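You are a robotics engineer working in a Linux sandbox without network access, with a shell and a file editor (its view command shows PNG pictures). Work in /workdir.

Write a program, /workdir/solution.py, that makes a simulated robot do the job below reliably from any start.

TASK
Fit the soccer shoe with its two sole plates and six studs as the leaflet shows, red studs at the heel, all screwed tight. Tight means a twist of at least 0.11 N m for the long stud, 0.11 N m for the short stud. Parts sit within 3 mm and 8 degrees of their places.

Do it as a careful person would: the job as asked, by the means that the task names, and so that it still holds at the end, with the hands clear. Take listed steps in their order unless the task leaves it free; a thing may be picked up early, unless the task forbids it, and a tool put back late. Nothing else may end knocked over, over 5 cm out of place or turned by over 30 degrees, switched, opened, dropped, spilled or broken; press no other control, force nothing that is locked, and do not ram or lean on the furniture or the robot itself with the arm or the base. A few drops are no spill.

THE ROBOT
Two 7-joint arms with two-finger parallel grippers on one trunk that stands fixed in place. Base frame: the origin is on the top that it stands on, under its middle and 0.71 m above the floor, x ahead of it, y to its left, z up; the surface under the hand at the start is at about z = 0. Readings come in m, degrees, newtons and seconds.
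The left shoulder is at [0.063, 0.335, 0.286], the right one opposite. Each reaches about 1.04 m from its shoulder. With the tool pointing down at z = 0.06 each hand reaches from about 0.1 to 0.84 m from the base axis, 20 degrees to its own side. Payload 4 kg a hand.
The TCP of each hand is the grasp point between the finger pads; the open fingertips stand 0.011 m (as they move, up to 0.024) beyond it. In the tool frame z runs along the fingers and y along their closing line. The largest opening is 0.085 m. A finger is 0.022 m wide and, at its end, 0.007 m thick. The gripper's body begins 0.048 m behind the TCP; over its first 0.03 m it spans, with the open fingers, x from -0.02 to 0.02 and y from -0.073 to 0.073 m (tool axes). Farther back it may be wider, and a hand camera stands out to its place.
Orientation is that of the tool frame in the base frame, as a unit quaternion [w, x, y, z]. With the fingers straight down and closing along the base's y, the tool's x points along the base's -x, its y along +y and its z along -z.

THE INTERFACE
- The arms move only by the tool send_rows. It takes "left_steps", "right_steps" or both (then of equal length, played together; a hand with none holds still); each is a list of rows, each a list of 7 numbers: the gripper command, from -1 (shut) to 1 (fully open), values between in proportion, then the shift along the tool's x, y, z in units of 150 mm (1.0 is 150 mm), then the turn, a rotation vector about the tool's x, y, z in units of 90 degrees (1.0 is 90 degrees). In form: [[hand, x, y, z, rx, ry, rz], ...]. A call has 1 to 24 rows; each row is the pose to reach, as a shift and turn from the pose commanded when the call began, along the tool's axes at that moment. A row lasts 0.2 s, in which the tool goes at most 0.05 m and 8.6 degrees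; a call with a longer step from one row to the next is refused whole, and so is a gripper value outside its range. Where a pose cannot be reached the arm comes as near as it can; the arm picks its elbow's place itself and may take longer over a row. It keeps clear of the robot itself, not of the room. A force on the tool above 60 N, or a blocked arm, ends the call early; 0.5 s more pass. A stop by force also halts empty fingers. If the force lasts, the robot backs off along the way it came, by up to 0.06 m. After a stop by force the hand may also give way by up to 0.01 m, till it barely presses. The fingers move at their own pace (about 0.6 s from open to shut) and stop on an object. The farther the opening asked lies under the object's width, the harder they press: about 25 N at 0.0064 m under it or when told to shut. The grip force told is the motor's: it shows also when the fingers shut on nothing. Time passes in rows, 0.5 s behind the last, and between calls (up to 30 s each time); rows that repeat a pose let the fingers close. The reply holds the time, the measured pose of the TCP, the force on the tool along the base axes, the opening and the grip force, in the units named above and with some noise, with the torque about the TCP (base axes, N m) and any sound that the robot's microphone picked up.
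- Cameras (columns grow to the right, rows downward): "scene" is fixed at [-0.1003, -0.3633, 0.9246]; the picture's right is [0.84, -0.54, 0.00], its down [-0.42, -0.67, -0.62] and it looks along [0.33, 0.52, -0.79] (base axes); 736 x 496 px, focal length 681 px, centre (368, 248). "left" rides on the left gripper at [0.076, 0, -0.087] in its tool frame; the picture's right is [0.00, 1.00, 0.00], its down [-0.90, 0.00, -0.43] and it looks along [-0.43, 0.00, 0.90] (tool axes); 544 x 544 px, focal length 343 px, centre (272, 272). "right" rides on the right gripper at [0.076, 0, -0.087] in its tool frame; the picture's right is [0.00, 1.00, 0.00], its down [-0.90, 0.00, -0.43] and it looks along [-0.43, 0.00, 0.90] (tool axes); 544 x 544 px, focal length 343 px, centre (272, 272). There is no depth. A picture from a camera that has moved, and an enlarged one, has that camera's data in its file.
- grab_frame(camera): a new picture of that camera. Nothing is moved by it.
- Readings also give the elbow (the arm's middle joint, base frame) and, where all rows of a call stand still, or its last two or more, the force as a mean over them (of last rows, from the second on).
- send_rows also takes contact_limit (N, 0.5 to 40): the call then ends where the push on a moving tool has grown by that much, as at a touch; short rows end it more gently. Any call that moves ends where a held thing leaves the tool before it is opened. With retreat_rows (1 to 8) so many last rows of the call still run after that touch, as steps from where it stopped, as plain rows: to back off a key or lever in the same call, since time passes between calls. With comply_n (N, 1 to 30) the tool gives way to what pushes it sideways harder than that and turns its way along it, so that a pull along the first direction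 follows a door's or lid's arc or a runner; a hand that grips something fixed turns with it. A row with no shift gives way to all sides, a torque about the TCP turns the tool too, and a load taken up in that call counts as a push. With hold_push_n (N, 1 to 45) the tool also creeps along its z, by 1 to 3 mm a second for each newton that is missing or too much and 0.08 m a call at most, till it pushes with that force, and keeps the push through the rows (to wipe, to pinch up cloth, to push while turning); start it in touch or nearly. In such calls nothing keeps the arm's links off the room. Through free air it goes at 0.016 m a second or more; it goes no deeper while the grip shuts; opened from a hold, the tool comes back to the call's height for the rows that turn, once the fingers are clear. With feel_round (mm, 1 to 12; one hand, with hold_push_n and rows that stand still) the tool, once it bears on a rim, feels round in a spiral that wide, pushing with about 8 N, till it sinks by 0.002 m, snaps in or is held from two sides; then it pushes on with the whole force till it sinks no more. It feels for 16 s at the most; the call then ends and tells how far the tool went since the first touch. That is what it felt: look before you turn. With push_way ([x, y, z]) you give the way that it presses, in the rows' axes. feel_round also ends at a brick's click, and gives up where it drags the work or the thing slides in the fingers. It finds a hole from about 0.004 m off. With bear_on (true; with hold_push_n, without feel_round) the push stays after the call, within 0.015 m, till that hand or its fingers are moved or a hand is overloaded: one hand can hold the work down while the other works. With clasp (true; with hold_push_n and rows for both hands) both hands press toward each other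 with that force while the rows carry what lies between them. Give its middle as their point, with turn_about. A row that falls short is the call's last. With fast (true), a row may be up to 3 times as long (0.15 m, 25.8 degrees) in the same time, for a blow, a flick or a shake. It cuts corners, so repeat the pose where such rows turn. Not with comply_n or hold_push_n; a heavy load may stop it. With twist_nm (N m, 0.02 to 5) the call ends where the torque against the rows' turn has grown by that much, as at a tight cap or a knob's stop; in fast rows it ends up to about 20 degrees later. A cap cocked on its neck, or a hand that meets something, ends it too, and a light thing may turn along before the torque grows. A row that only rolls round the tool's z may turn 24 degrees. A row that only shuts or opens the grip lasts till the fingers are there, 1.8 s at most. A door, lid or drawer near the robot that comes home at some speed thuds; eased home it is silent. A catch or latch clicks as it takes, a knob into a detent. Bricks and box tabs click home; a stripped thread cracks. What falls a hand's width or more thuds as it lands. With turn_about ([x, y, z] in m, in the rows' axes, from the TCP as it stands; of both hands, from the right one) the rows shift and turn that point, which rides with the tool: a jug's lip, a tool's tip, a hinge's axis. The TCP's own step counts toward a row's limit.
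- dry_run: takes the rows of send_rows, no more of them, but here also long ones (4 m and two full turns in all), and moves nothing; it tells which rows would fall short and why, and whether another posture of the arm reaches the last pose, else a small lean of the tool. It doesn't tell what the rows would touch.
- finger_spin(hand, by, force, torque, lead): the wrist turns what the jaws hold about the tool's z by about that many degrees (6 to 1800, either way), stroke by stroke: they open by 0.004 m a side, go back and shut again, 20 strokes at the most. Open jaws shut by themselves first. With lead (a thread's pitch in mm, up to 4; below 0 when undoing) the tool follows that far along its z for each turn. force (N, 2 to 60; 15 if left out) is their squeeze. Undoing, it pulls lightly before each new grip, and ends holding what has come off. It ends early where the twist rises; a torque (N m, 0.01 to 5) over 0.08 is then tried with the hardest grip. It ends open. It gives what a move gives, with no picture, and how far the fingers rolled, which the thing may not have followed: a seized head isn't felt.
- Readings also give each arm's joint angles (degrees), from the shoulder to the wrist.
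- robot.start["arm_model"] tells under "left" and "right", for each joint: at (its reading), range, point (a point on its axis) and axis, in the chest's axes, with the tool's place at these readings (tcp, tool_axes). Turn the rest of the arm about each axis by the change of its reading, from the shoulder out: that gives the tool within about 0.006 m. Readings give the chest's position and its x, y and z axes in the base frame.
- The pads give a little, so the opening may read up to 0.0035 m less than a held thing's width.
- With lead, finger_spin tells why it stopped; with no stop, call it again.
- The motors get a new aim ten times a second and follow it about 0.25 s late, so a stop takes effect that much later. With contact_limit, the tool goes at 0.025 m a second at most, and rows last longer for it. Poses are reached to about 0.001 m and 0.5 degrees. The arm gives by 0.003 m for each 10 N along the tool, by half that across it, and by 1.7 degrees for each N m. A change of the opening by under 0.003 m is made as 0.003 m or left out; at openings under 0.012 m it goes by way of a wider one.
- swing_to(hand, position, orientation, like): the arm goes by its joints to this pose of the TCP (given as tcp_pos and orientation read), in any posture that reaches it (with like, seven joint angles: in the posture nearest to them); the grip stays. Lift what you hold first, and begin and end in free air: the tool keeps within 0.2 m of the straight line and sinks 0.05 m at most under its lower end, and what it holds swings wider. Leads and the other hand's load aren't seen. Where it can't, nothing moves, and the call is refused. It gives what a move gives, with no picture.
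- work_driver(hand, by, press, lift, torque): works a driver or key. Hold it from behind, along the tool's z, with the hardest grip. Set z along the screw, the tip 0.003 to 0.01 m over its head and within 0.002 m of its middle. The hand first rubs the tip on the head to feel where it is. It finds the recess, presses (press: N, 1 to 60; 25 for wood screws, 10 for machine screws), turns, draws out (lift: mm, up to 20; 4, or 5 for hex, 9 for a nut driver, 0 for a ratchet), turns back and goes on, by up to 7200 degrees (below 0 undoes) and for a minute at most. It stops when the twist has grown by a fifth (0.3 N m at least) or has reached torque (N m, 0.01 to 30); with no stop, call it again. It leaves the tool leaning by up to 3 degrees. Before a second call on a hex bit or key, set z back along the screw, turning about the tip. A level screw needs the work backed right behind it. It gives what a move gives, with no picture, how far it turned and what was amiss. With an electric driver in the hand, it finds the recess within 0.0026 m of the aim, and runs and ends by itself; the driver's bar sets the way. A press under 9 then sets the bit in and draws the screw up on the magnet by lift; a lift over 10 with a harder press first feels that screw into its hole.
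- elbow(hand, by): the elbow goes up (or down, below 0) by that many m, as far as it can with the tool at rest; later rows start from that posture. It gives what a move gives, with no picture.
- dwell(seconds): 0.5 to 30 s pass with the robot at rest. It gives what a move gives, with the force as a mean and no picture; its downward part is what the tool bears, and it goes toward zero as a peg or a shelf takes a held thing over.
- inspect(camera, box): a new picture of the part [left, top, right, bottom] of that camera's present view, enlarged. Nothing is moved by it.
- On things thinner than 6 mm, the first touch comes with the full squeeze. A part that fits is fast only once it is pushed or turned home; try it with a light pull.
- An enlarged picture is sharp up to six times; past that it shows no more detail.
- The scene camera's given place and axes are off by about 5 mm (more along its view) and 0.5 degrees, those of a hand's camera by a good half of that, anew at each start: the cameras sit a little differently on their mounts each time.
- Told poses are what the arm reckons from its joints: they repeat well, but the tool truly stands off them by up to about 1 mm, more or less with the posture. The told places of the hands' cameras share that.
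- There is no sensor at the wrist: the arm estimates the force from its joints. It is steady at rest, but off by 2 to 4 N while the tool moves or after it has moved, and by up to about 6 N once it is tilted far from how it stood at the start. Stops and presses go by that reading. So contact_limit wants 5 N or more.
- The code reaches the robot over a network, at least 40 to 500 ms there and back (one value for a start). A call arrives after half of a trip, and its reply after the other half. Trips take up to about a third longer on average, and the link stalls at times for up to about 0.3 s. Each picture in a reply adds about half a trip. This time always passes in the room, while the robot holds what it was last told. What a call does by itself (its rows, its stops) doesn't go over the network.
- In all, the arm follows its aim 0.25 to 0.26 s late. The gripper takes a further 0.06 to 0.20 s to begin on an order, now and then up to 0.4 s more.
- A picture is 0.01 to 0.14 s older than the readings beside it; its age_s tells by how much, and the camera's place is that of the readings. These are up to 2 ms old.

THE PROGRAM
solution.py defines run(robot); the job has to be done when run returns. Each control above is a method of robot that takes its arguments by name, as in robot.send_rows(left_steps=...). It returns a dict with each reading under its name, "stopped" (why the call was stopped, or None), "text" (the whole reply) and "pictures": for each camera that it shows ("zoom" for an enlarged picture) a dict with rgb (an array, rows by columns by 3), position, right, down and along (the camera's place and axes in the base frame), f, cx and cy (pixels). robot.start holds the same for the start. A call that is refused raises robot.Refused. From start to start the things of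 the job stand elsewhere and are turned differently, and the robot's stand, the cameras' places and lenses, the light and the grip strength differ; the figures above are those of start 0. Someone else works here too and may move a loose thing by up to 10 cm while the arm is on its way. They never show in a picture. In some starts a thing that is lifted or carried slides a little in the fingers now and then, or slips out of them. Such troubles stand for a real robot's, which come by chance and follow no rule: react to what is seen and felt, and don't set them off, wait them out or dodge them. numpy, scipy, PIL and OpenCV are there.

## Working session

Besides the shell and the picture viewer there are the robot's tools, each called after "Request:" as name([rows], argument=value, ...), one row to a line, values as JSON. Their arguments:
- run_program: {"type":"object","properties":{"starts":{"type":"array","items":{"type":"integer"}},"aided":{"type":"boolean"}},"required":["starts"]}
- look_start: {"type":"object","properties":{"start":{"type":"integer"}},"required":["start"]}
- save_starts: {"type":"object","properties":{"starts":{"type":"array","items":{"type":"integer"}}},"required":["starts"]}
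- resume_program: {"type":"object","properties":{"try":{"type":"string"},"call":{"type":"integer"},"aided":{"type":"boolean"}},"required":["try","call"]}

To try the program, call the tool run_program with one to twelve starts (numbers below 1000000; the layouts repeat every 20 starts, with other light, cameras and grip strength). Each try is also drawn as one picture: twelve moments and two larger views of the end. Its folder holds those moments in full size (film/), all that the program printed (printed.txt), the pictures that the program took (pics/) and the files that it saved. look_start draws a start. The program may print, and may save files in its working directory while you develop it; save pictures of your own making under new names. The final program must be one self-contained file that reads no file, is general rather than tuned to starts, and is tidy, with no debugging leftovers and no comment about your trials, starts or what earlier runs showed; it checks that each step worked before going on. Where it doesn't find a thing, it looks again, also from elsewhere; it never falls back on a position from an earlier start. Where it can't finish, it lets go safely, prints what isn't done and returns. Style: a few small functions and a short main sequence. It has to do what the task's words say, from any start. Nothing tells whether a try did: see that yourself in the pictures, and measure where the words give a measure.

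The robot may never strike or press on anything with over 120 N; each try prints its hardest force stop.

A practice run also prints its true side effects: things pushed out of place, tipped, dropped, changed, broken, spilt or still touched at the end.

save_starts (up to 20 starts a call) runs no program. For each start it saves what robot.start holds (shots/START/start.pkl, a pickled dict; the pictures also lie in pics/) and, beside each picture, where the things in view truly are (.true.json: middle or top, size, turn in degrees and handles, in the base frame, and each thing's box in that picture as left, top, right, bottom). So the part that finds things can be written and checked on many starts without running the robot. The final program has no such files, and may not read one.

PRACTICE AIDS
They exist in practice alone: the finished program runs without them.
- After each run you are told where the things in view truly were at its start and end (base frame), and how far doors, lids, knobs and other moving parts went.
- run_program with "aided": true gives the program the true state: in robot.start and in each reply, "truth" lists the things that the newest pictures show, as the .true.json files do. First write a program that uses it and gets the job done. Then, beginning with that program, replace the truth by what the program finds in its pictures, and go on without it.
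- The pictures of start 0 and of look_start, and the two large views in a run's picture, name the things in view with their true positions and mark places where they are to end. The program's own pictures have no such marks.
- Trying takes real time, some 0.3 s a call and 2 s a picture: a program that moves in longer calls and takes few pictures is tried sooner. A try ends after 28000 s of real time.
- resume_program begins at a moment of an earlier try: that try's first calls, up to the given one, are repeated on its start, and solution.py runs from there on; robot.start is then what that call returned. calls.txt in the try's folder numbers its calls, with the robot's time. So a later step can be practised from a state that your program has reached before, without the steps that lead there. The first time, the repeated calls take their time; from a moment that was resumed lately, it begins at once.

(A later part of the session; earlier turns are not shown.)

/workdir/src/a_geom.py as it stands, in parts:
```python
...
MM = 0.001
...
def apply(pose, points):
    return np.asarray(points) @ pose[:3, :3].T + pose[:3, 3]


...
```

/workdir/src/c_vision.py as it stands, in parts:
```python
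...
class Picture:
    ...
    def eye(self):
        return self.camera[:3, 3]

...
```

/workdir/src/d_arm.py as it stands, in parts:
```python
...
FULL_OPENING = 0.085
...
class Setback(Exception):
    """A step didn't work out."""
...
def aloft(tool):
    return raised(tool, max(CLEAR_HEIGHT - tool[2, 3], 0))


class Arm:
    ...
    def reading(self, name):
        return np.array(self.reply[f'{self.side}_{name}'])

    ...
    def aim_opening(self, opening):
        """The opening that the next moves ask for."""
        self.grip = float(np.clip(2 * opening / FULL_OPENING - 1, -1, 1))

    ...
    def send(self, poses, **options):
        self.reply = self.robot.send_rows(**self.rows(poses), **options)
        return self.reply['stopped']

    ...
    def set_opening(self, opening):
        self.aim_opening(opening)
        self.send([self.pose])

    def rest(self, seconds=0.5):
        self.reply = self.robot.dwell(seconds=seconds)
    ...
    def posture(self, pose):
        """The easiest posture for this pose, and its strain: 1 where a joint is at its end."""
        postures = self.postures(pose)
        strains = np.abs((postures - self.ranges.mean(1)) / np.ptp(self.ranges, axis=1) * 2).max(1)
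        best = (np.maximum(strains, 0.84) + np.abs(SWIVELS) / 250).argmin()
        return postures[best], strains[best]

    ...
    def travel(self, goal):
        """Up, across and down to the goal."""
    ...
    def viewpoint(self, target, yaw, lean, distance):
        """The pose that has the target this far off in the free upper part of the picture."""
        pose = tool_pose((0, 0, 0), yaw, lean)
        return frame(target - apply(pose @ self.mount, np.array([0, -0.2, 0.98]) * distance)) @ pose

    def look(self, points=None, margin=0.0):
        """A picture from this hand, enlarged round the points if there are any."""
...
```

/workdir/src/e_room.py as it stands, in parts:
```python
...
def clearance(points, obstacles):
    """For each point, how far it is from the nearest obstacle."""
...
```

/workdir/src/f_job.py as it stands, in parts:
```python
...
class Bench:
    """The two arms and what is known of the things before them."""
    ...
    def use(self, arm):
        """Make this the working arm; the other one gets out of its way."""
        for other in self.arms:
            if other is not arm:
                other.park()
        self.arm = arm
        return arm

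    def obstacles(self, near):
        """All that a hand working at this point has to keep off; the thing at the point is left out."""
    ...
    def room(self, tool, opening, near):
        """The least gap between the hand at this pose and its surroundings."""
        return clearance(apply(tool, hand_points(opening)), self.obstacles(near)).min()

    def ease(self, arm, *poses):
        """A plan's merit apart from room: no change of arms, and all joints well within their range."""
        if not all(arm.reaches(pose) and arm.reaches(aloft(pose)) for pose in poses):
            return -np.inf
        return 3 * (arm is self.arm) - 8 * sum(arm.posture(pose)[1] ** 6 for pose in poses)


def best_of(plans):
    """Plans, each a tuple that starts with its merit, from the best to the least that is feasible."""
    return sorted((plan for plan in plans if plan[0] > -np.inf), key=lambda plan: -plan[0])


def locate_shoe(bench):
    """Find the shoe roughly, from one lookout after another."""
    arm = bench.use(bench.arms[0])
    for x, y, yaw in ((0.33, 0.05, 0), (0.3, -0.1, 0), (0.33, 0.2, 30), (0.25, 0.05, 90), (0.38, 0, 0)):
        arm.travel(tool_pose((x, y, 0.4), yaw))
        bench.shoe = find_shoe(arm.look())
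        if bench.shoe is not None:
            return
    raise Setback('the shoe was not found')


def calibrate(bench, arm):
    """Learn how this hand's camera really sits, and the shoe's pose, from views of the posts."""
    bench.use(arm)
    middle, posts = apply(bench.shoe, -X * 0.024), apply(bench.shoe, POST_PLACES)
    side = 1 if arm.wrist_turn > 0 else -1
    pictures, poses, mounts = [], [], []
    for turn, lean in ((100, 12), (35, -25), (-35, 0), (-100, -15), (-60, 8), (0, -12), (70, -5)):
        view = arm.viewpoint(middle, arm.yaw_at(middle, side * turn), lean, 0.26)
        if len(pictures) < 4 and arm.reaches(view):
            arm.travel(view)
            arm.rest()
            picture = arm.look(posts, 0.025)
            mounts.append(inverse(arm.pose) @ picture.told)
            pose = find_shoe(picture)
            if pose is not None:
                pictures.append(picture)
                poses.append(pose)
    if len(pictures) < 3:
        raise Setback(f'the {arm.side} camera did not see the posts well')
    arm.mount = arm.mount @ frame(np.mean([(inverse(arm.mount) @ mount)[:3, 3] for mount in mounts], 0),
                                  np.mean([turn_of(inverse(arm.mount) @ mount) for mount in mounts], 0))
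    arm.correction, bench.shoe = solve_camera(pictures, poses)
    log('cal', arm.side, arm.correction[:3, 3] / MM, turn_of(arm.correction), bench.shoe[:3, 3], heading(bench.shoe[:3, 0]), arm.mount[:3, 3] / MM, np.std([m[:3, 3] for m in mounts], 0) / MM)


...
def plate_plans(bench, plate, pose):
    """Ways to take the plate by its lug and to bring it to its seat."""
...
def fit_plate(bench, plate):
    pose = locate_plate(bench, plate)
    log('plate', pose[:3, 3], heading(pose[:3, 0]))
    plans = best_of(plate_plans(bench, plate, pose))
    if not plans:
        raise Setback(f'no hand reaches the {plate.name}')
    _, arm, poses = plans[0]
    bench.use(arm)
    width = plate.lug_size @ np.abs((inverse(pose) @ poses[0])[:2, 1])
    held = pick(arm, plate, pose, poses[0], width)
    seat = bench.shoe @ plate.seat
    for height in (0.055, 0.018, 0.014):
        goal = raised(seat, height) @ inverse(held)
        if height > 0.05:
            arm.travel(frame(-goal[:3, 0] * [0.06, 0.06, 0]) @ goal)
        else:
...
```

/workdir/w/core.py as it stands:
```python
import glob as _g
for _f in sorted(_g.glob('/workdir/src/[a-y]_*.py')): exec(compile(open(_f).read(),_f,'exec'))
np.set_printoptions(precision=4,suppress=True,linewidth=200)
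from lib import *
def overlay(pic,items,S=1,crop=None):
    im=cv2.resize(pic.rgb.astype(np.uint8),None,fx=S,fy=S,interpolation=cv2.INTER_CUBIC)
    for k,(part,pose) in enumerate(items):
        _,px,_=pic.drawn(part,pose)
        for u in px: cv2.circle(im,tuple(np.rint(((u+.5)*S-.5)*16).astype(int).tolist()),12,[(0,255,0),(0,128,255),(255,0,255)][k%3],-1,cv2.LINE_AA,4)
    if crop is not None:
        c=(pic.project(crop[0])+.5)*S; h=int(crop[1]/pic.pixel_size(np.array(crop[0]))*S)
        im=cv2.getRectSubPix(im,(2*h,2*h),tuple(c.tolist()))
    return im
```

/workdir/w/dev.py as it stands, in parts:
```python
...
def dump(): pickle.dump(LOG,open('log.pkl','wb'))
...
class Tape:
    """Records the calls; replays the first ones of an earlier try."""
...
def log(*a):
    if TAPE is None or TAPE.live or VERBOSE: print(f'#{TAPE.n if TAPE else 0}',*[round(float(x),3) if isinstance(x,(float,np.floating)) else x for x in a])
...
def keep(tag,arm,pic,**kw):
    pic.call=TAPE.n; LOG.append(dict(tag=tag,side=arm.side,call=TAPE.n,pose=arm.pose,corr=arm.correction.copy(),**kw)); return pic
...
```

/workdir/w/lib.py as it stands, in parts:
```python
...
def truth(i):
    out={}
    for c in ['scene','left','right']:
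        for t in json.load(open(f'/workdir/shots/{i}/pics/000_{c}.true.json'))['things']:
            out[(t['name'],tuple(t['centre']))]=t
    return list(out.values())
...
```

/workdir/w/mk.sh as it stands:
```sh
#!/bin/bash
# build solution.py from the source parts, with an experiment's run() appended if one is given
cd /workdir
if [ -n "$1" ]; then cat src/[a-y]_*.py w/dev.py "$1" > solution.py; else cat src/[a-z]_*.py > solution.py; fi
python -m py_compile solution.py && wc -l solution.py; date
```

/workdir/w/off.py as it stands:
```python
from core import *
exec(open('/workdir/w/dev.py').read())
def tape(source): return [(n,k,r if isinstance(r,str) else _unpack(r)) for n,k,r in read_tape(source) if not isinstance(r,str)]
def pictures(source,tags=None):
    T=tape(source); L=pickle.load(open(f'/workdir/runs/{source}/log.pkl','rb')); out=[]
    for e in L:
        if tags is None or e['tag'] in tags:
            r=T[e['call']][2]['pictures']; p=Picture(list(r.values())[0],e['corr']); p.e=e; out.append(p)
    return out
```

View /workdir/w/a.png

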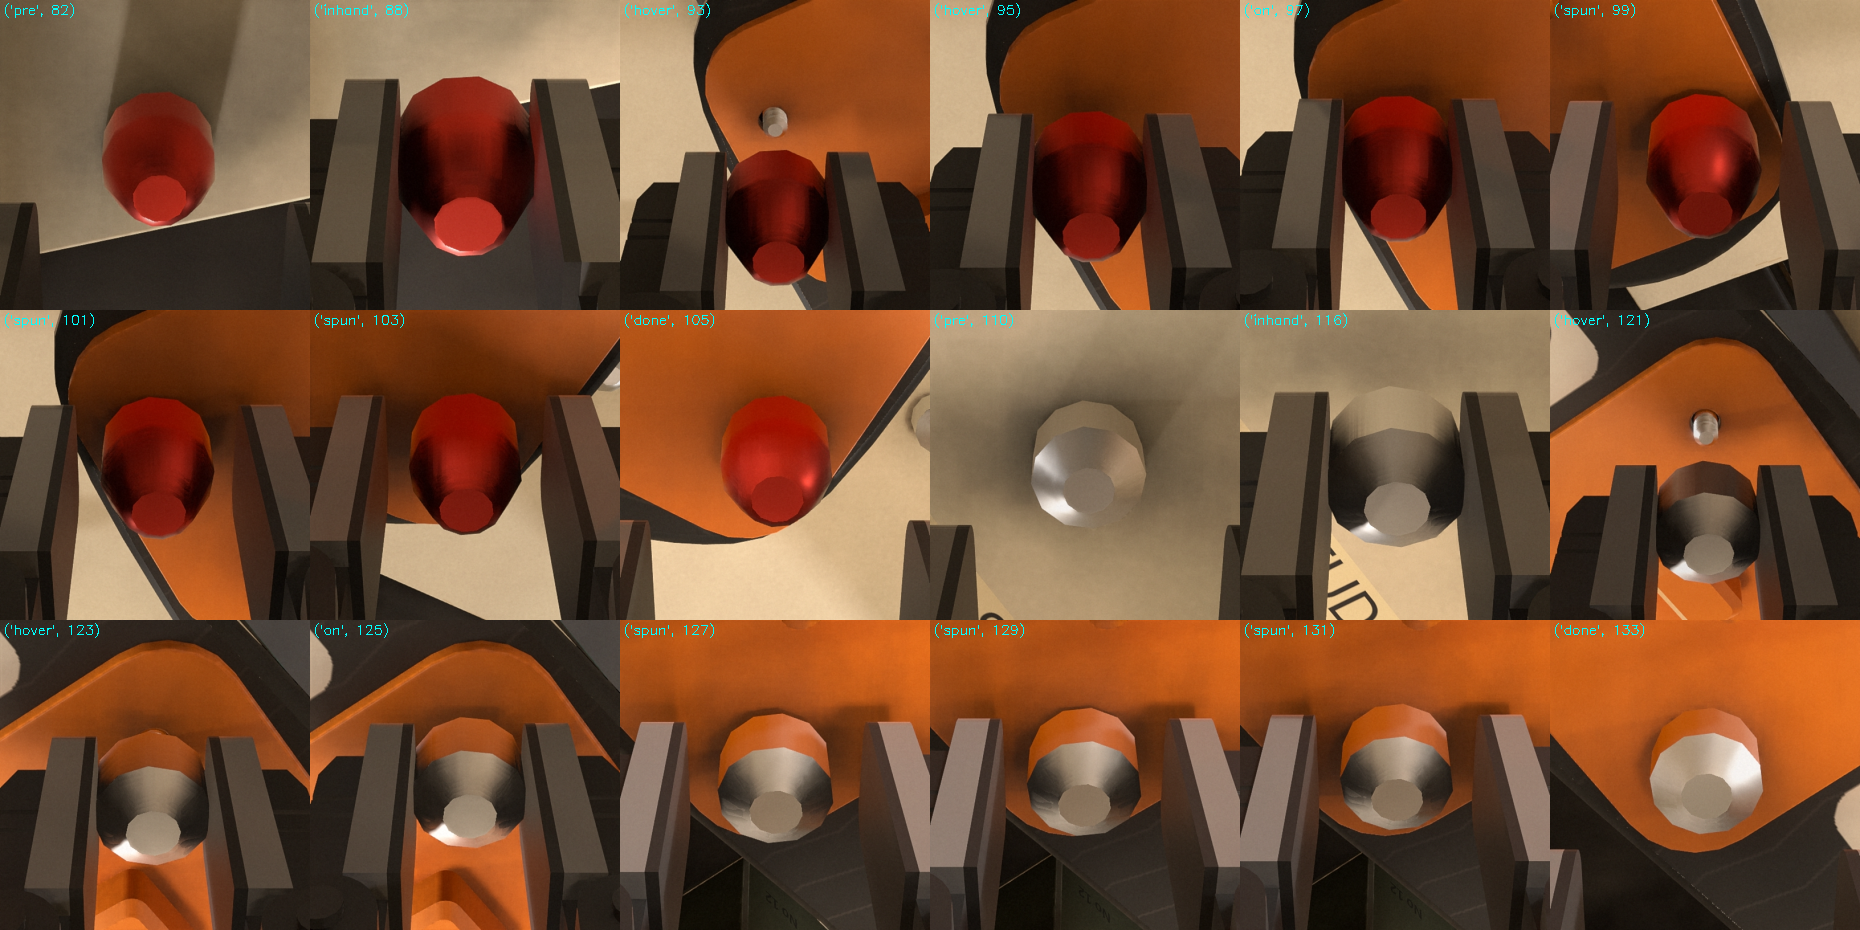

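```bash
cd /workdir && ls -l --time-style=full-iso runs/014_start0 runs/014_start0/pics | awk '{print $7,$9}' | grep -v json | head -50; ls -l --time-style=full-iso runs/010_start0 runs/010_start19 | awk '{print $7,$9}'; sed -n 78,140p runs/014_start0/calls.txt | awk '{printf "%s:%s:%s ",$1,$2,$4}'
```

```text
 
 
00:00:00.000000000 calls.txt
23:14:12.489853326 film
00:00:00.000000000 film.png
23:14:02.525886992 log.pkl
23:14:02.481593816 pics
23:14:00.242768210 printed.txt
23:00:25.746253127 solution.py
23:14:02.521852849 tape.pkl
 
 
 
00:00:00.000000000 099_zoom.png
00:00:00.000000000 105_zoom.png
00:00:00.000000000 111_zoom.png
00:00:00.000000000 117_zoom.png
00:00:00.000000000 120_zoom.png
00:00:00.000000000 122_zoom.png
00:00:00.000000000 125_zoom.png
00:00:00.000000000 128_zoom.png
00:00:00.000000000 131_zoom.png
00:00:00.000000000 133_zoom.png
00:00:00.000000000 138_zoom.png
00:00:00.000000000 144_zoom.png
00:00:00.000000000 150_zoom.png
00:00:00.000000000 152_zoom.png
00:00:00.000000000 154_zoom.png
00:00:00.000000000 157_zoom.png
00:00:00.000000000 160_zoom.png
00:00:00.000000000 163_zoom.png
00:00:00.000000000 165_zoom.png
 
 
00:00:00.000000000 calls.txt
22:46:33.321774007 film
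00:00:00.000000000 film.png
22:46:26.711171179 log.pkl
22:46:26.630339109 pics
22:46:26.705773691 printed.txt
22:43:52.908886586 solution.py
22:46:26.661773689 tape.pkl
 
 
 
00:00:00.000000000 calls.txt
22:46:17.129773233 film
00:00:00.000000000 film.png
22:46:10.760107680 log.pkl
22:46:10.684244247 pics
22:46:10.753772928 printed.txt
22:43:52.675504718 solution.py
22:46:10.721772927 tape.pkl
78:183.4:swing_to 79:189.1:swing_to 80:189.5:dry_run 81:191.7:send_rows 82:192.0:inspect 83:193.4:send_rows 84:195.2:send_rows 85:196.2:send_rows 86:197.7:send_rows 87:198.8:send_rows 88:199.1:inspect 89:201.0:send_rows 90:206.6:swing_to 91:207.2:dry_run 92:208.4:send_rows 93:208.8:inspect 94:210.3:send_rows 95:210.6:inspect 96:212.8:send_rows 97:213.1:inspect 98:261.7:finger_spin 99:262.0:inspect 100:329.3:finger_spin 101:329.7:inspect 102:386.4:finger_spin 103:386.8:inspect 104:388.4:send_rows 105:388.8:inspect 106:390.1:send_rows 107:397.2:swing_to 108:397.6:dry_run 109:399.2:send_rows 110:399.6:inspect 111:400.9:send_rows 112:402.7:send_rows 113:403.8:send_rows 114:405.2:send_rows 115:406.3:send_rows 116:406.7:inspect 117:408.6:send_rows 118:411.5:swing_to 119:412.0:dry_run 120:413.1:send_rows 121:413.7:inspect 122:415.1:send_rows 123:415.6:inspect 124:417.8:send_rows 125:418.2:inspect 126:467.4:finger_spin 127:467.7:inspect 128:526.3:finger_spin 129:526.6:inspect 130:584.2:finger_spin 131:584.5:inspect 132:586.4:send_rows 133:586.7:inspect 
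```

```bash
cd /workdir && python - <<'E'
s=open('src/f_job.py').read()
s=s.replace("""        return 3 * (arm is self.arm) - 8 * sum(arm.posture(pose)[1] ** 6 for pose in poses)
""","""        swing = np.abs(arm.posture(aloft(poses[0]))[0] - arm.reading('joint angles')).max()
        return 3 * (arm is self.arm) - 8 * sum(arm.posture(pose)[1] ** 6 for pose in poses) - swing / 80

    def in_sight(self, point, eye):
        \"\"\"Whether nothing tall stands between a point and the eye.\"\"\"
        sight = point + np.outer(np.linspace(0.06, 1, 30), eye - point)
        return clearance(sight, self.obstacles(point)).min() > 4 * MM

    def watch(self, target, leans, distance):
        \"\"\"Take the easiest hand through views of the target; yields its arm at each of them.\"\"\"
        plans = []
        for arm, yaw in itertools.product(self.arms, range(0, 360, 15)):
            poses = [arm.viewpoint(target, yaw, lean, distance) for lean in leans]
            hidden = sum(not self.in_sight(target, apply(pose, arm.mount[:3, 3])) for pose in poses)
            if all(self.room(pose, FULL_OPENING, target) > 0.02 for pose in poses):
                plans.append((self.ease(arm, *poses) - 20 * hidden, arm, poses))
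        _, arm, poses = best(plans, f'view of {target.round(2)}')
        self.use(arm).set_opening(FULL_OPENING)
        for pose in poses:
            arm.travel(pose)
            yield arm
""")
a=s.index("def best_of(plans):"); b=s.index("def locate_shoe")
s=s[:a]+'''def best(plans, purpose):
    """The best of some plans, each a tuple that starts with its merit."""
    plan = max(plans, key=lambda plan: plan[0], default=[-np.inf])
    if plan[0] == -np.inf:
        raise Setback(f'there is no {purpose} within reach')
    return plan


'''+s[b:]
s=s.replace("""    plans = best_of(plate_plans(bench, plate, pose))
    if not plans:
        raise Setback(f'no hand reaches the {plate.name}')
    _, arm, poses = plans[0]
""","""    _, arm, poses = best(plate_plans(bench, plate, pose), f'grip on the {plate.name}')
""")
open('src/f_job.py','w').write(s)
s=open('src/d_arm.py').read()
s=s.replace("""        self.aim_opening(opening)
        self.send([self.pose])
""","""        self.aim_opening(opening)
        if abs(opening - self.opening) > 2 * MM:
            self.send([self.pose])
""")
open('src/d_arm.py','w').write(s)
E
cat > w/e4.py <<'E'
def run(robot):
    tp=Tape(robot); bench=Bench(tp); seen={}
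    def note():
        for t in tp.truth or []:
            if t['name'] in ('long stud','short stud'): seen[tuple(np.round(t['centre'],2))]=t
    try:
        note()
        locate_shoe(bench)
        for arm in bench.arms: calibrate(bench,arm)
        x,y=bench.shoe[:2,3]
        for spot in ((x-0.14,y+0.18),(x-0.14,y-0.18),(x+0.02,y-0.2),(x+0.02,y+0.2)):
            spot=np.array([*spot,0.01])
            try:
              for arm in bench.watch(spot,[-14],0.45):
                for dx,dy in itertools.product((-0.09,0.09),repeat=2):
                    keep('tile',arm,arm.look(spot+[dx,dy,0],0.125),shoe=bench.shoe,at=spot+[dx,dy,0]); note()
            except Setback as e: log(e)
        for k,t in enumerate(sorted(seen.values(),key=lambda t:t['centre'][1])):
            at=np.array([*(np.array(t['centre'][:2])+np.random.uniform(-.003,.003,2)),0.01])
            try:
              for arm in bench.watch(at,[-31,3],0.35):
                keep('stud',arm,arm.look(at,0.045),shoe=bench.shoe,at=at,t=t,k=k)
            except Setback as e: log(e)
        log(len(seen),[(t['name'][0],t['centre'],t['tilt']) for t in seen.values() if t['tilt']>3])
    finally: dump()
E
sed -i "s/^    log('cal'/    if VERBOSE: log('cal'/" src/f_job.py; w/mk.sh w/e4.py
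cat > w/t5.py <<'E'
from off import *
for i in range(20):
    T=truth(i); s=[t for t in T if 'soccer' in t['name']][0]; b=[t for t in T if 'board' in t['name']][0]
    print(i,s['yaw'],np.subtract(b['centre'],s['centre'])[:2],b['yaw'],b['size'],end=' | ' if i%2==0 else '\n')
b=Bench(Tape(None,'010_start0',77,write=False)); locate_shoe(b)
for a in b.arms: calibrate(b,a)
import time
for at in [(0.054,-0.114),(0.106,0.018),(0.184,0.286),(0.181,0.337),(0.25,0.1),(0.2,0.28),(0.2,-0.08),(0.36,0.3)]:
    t0=time.time(); target=np.array([*at,0.01]); n=[]
    for leans,distance in (([-31,3],0.35),([-14],0.45)):
      plans=[]
      for arm, yaw in itertools.product(b.arms, range(0, 360, 15)):
            poses = [arm.viewpoint(target, yaw, lean, distance) for lean in leans]
            hidden = sum(not b.in_sight(target, apply(pose, arm.mount[:3, 3])) for pose in poses)
            if all(b.room(pose, FULL_OPENING, target) > 0.02 for pose in poses):
                plans.append((b.ease(arm, *poses) - 20 * hidden, arm, poses))
      n.append(sum(p[0]>-15 for p in plans)); n.append([round(q[2,3],3) for q in plans[0][2]])
    print(at,n,time.time()-t0)
E
cd w; python t5.py | sed 's/np.float64//g'
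```

```text
897 solution.py
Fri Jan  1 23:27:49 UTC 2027
0 -90.0 [-0.04  0.  ] -90.0 [0.56, 0.25, 0.006] | Traceback (most recent call last):
  File "/workdir/w/t5.py", line 3, in <module>
    T=truth(i); s=[t for t in T if 'soccer' in t['name']][0]; b=[t for t in T if 'board' in t['name']][0]
                                                                ~~~~~~~~~~~~~~~~~~~~~~~~~~~~~~~~~~~~~~^^^
IndexError: list index out of range
```

```bash
cd /workdir/w && sed -i "s/b=\[t for t in T if 'board' in t\['name'\]\]\[0\]/b=([t for t in T if 'board' in t['name']]+[dict(s,size=0)])[0]/" t5.py && python t5.py | sed 's/np.float64//g'
```

```text
0 -90.0 [-0.04  0.  ] -90.0 [0.56, 0.25, 0.006] | 1 -90.0 [0. 0.] -90.0 0
2 -90.0 [-0.04  0.  ] -90.0 [0.56, 0.25, 0.006] | 3 -90.0 [0. 0.] -90.0 0
4 -90.0 [-0.04  0.  ] -90.0 [0.56, 0.25, 0.006] | 5 -90.0 [-0.04  0.  ] -90.0 [0.56, 0.25, 0.006]
6 -90.0 [0. 0.] -90.0 0 | 7 -94.0 [0. 0.] -94.0 0
8 -90.0 [0. 0.] -90.0 0 | 9 -90.0 [-0.04  0.  ] -90.0 [0.56, 0.25, 0.006]
10 -90.0 [-0.04  0.  ] -90.0 [0.56, 0.25, 0.006] | 11 90.0 [0. 0.] 90.0 0
12 -90.0 [-0.04  0.  ] -90.0 [0.56, 0.25, 0.006] | 13 -90.0 [-0.04  0.  ] -90.0 [0.56, 0.25, 0.006]
14 -90.0 [-0.04  0.  ] -90.0 [0.56, 0.25, 0.006] | 15 -90.0 [0. 0.] -90.0 0
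16 -90.0 [-0.04  0.  ] -90.0 [0.56, 0.25, 0.006] | 17 -90.0 [-0.04  0.  ] -90.0 [0.56, 0.25, 0.006]
18 -90.0 [0. 0.] -90.0 0 | 19 -90.0 [-0.04  0.  ] -90.0 [0.56, 0.25, 0.006]
Traceback (most recent call last):
  File "/workdir/w/t5.py", line 6, in <module>
    for a in b.arms: calibrate(b,a)
                     ~~~~~~~~~^^^^^
  File "/workdir/src/f_job.py", line 105, in calibrate
    if VERBOSE: log('cal', arm.side, arm.correction[:3, 3] / MM, turn_of(arm.correction), bench.shoe[:3, 3], heading(bench.shoe[:3, 0]), arm.mount[:3, 3] / MM, np.std([m[:3, 3] for m in mounts], 0) / MM)
       ^^^^^^^
NameError: name 'VERBOSE' is not defined
```

```bash
cd /workdir/w && sed -i "/exec(open('\/workdir\/w\/dev.py')/d" off.py && sed -i "2a exec(open('/workdir/w/dev.py').read())" core.py && python t5.py | sed 's/np.float64//g' | tail -9
```

```text
6 -90.0 [0. 0.] -90.0 0 | 7 -94.0 [0. 0.] -94.0 0
8 -90.0 [0. 0.] -90.0 0 | 9 -90.0 [-0.04  0.  ] -90.0 [0.56, 0.25, 0.006]
10 -90.0 [-0.04  0.  ] -90.0 [0.56, 0.25, 0.006] | 11 90.0 [0. 0.] 90.0 0
12 -90.0 [-0.04  0.  ] -90.0 [0.56, 0.25, 0.006] | 13 -90.0 [-0.04  0.  ] -90.0 [0.56, 0.25, 0.006]
14 -90.0 [-0.04  0.  ] -90.0 [0.56, 0.25, 0.006] | 15 -90.0 [0. 0.] -90.0 0
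16 -90.0 [-0.04  0.  ] -90.0 [0.56, 0.25, 0.006] | 17 -90.0 [-0.04  0.  ] -90.0 [0.56, 0.25, 0.006]
18 -90.0 [0. 0.] -90.0 0 | 19 -90.0 [-0.04  0.  ] -90.0 [0.56, 0.25, 0.006]
(0.054, -0.114) [np.int64(15), [(0.231), (0.262)], np.int64(28), [(0.357)]] 0.16928577423095703
(0.106, 0.018) [np.int64(4), [(0.231), (0.262)], np.int64(26), [(0.357)]] 0.15263080596923828Traceback (most recent call last):
  File "/workdir/w/t5.py", line 17, in <module>
    n.append(sum(p[0]>-15 for p in plans)); n.append([round(q[2,3],3) for q in plans[0][2]])
                                                                               ~~~~~^^^
IndexError: list index out of range
```

```bash
cd /workdir && python - <<'E'
s=open('src/f_job.py').read()
s=s.replace("""        for arm, yaw in itertools.product(self.arms, range(0, 360, 15)):
            poses = [arm.viewpoint(target, yaw, lean, distance) for lean in leans]
""","""        for arm, yaw, slant in itertools.product(self.arms, range(0, 360, 15), (0, -16, 16)):
            poses = [arm.viewpoint(target, yaw, lean + slant, distance) for lean in leans]
""").replace("self.ease(arm, *poses) - 20 * hidden, arm","self.ease(arm, *poses) - 20 * hidden - abs(slant) / 3, arm")
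open('src/f_job.py','w').write(s)
s=open('w/t5.py').read()
s=s.replace("for arm, yaw in itertools.product(b.arms, range(0, 360, 15))","for arm, yaw,sl in itertools.product(b.arms, range(0, 360, 15),(0,-16,16))").replace("yaw, lean, distance","yaw, lean+sl, distance")
open('w/t5.py','w').write(s)
E
cd w; python t5.py | sed 's/np.float64//g;s/np.int64//g' | tail -8; cd ..; w/mk.sh w/e4.py
```

```text
(0.054, -0.114) [(42), [(0.188), (0.258)], (79), [(0.357)]] 0.4890894889831543
(0.106, 0.018) [(19), [(0.188), (0.258)], (74), [(0.357)]] 0.454648494720459
(0.184, 0.286) [(4), [(0.256), (0.246)], (49), [(0.357)]] 0.3842015266418457
(0.181, 0.337) [(1), [(0.188), (0.258)], (45), [(0.357)]] 0.3756716251373291
(0.25, 0.1) [(41), [(0.256), (0.246)], (103), [(0.357)]] 0.5697863101959229
(0.2, 0.28) [(7), [(0.188), (0.258)], (52), [(0.357)]] 0.4014167785644531
(0.2, -0.08) [(60), [(0.231), (0.262)], (113), [(0.357)]] 0.580543041229248
(0.36, 0.3) [(22), [(0.256), (0.246)], (71), [(0.357)]] 0.4677286148071289
897 solution.py
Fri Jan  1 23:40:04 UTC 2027
```

```bash
cd /workdir && sed -i 's/FULL_OPENING, target) > 0.02/FULL_OPENING, target) > 0.01/' src/f_job.py && w/mk.sh w/e4.py
```

```text
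897 solution.py
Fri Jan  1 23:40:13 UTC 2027
```

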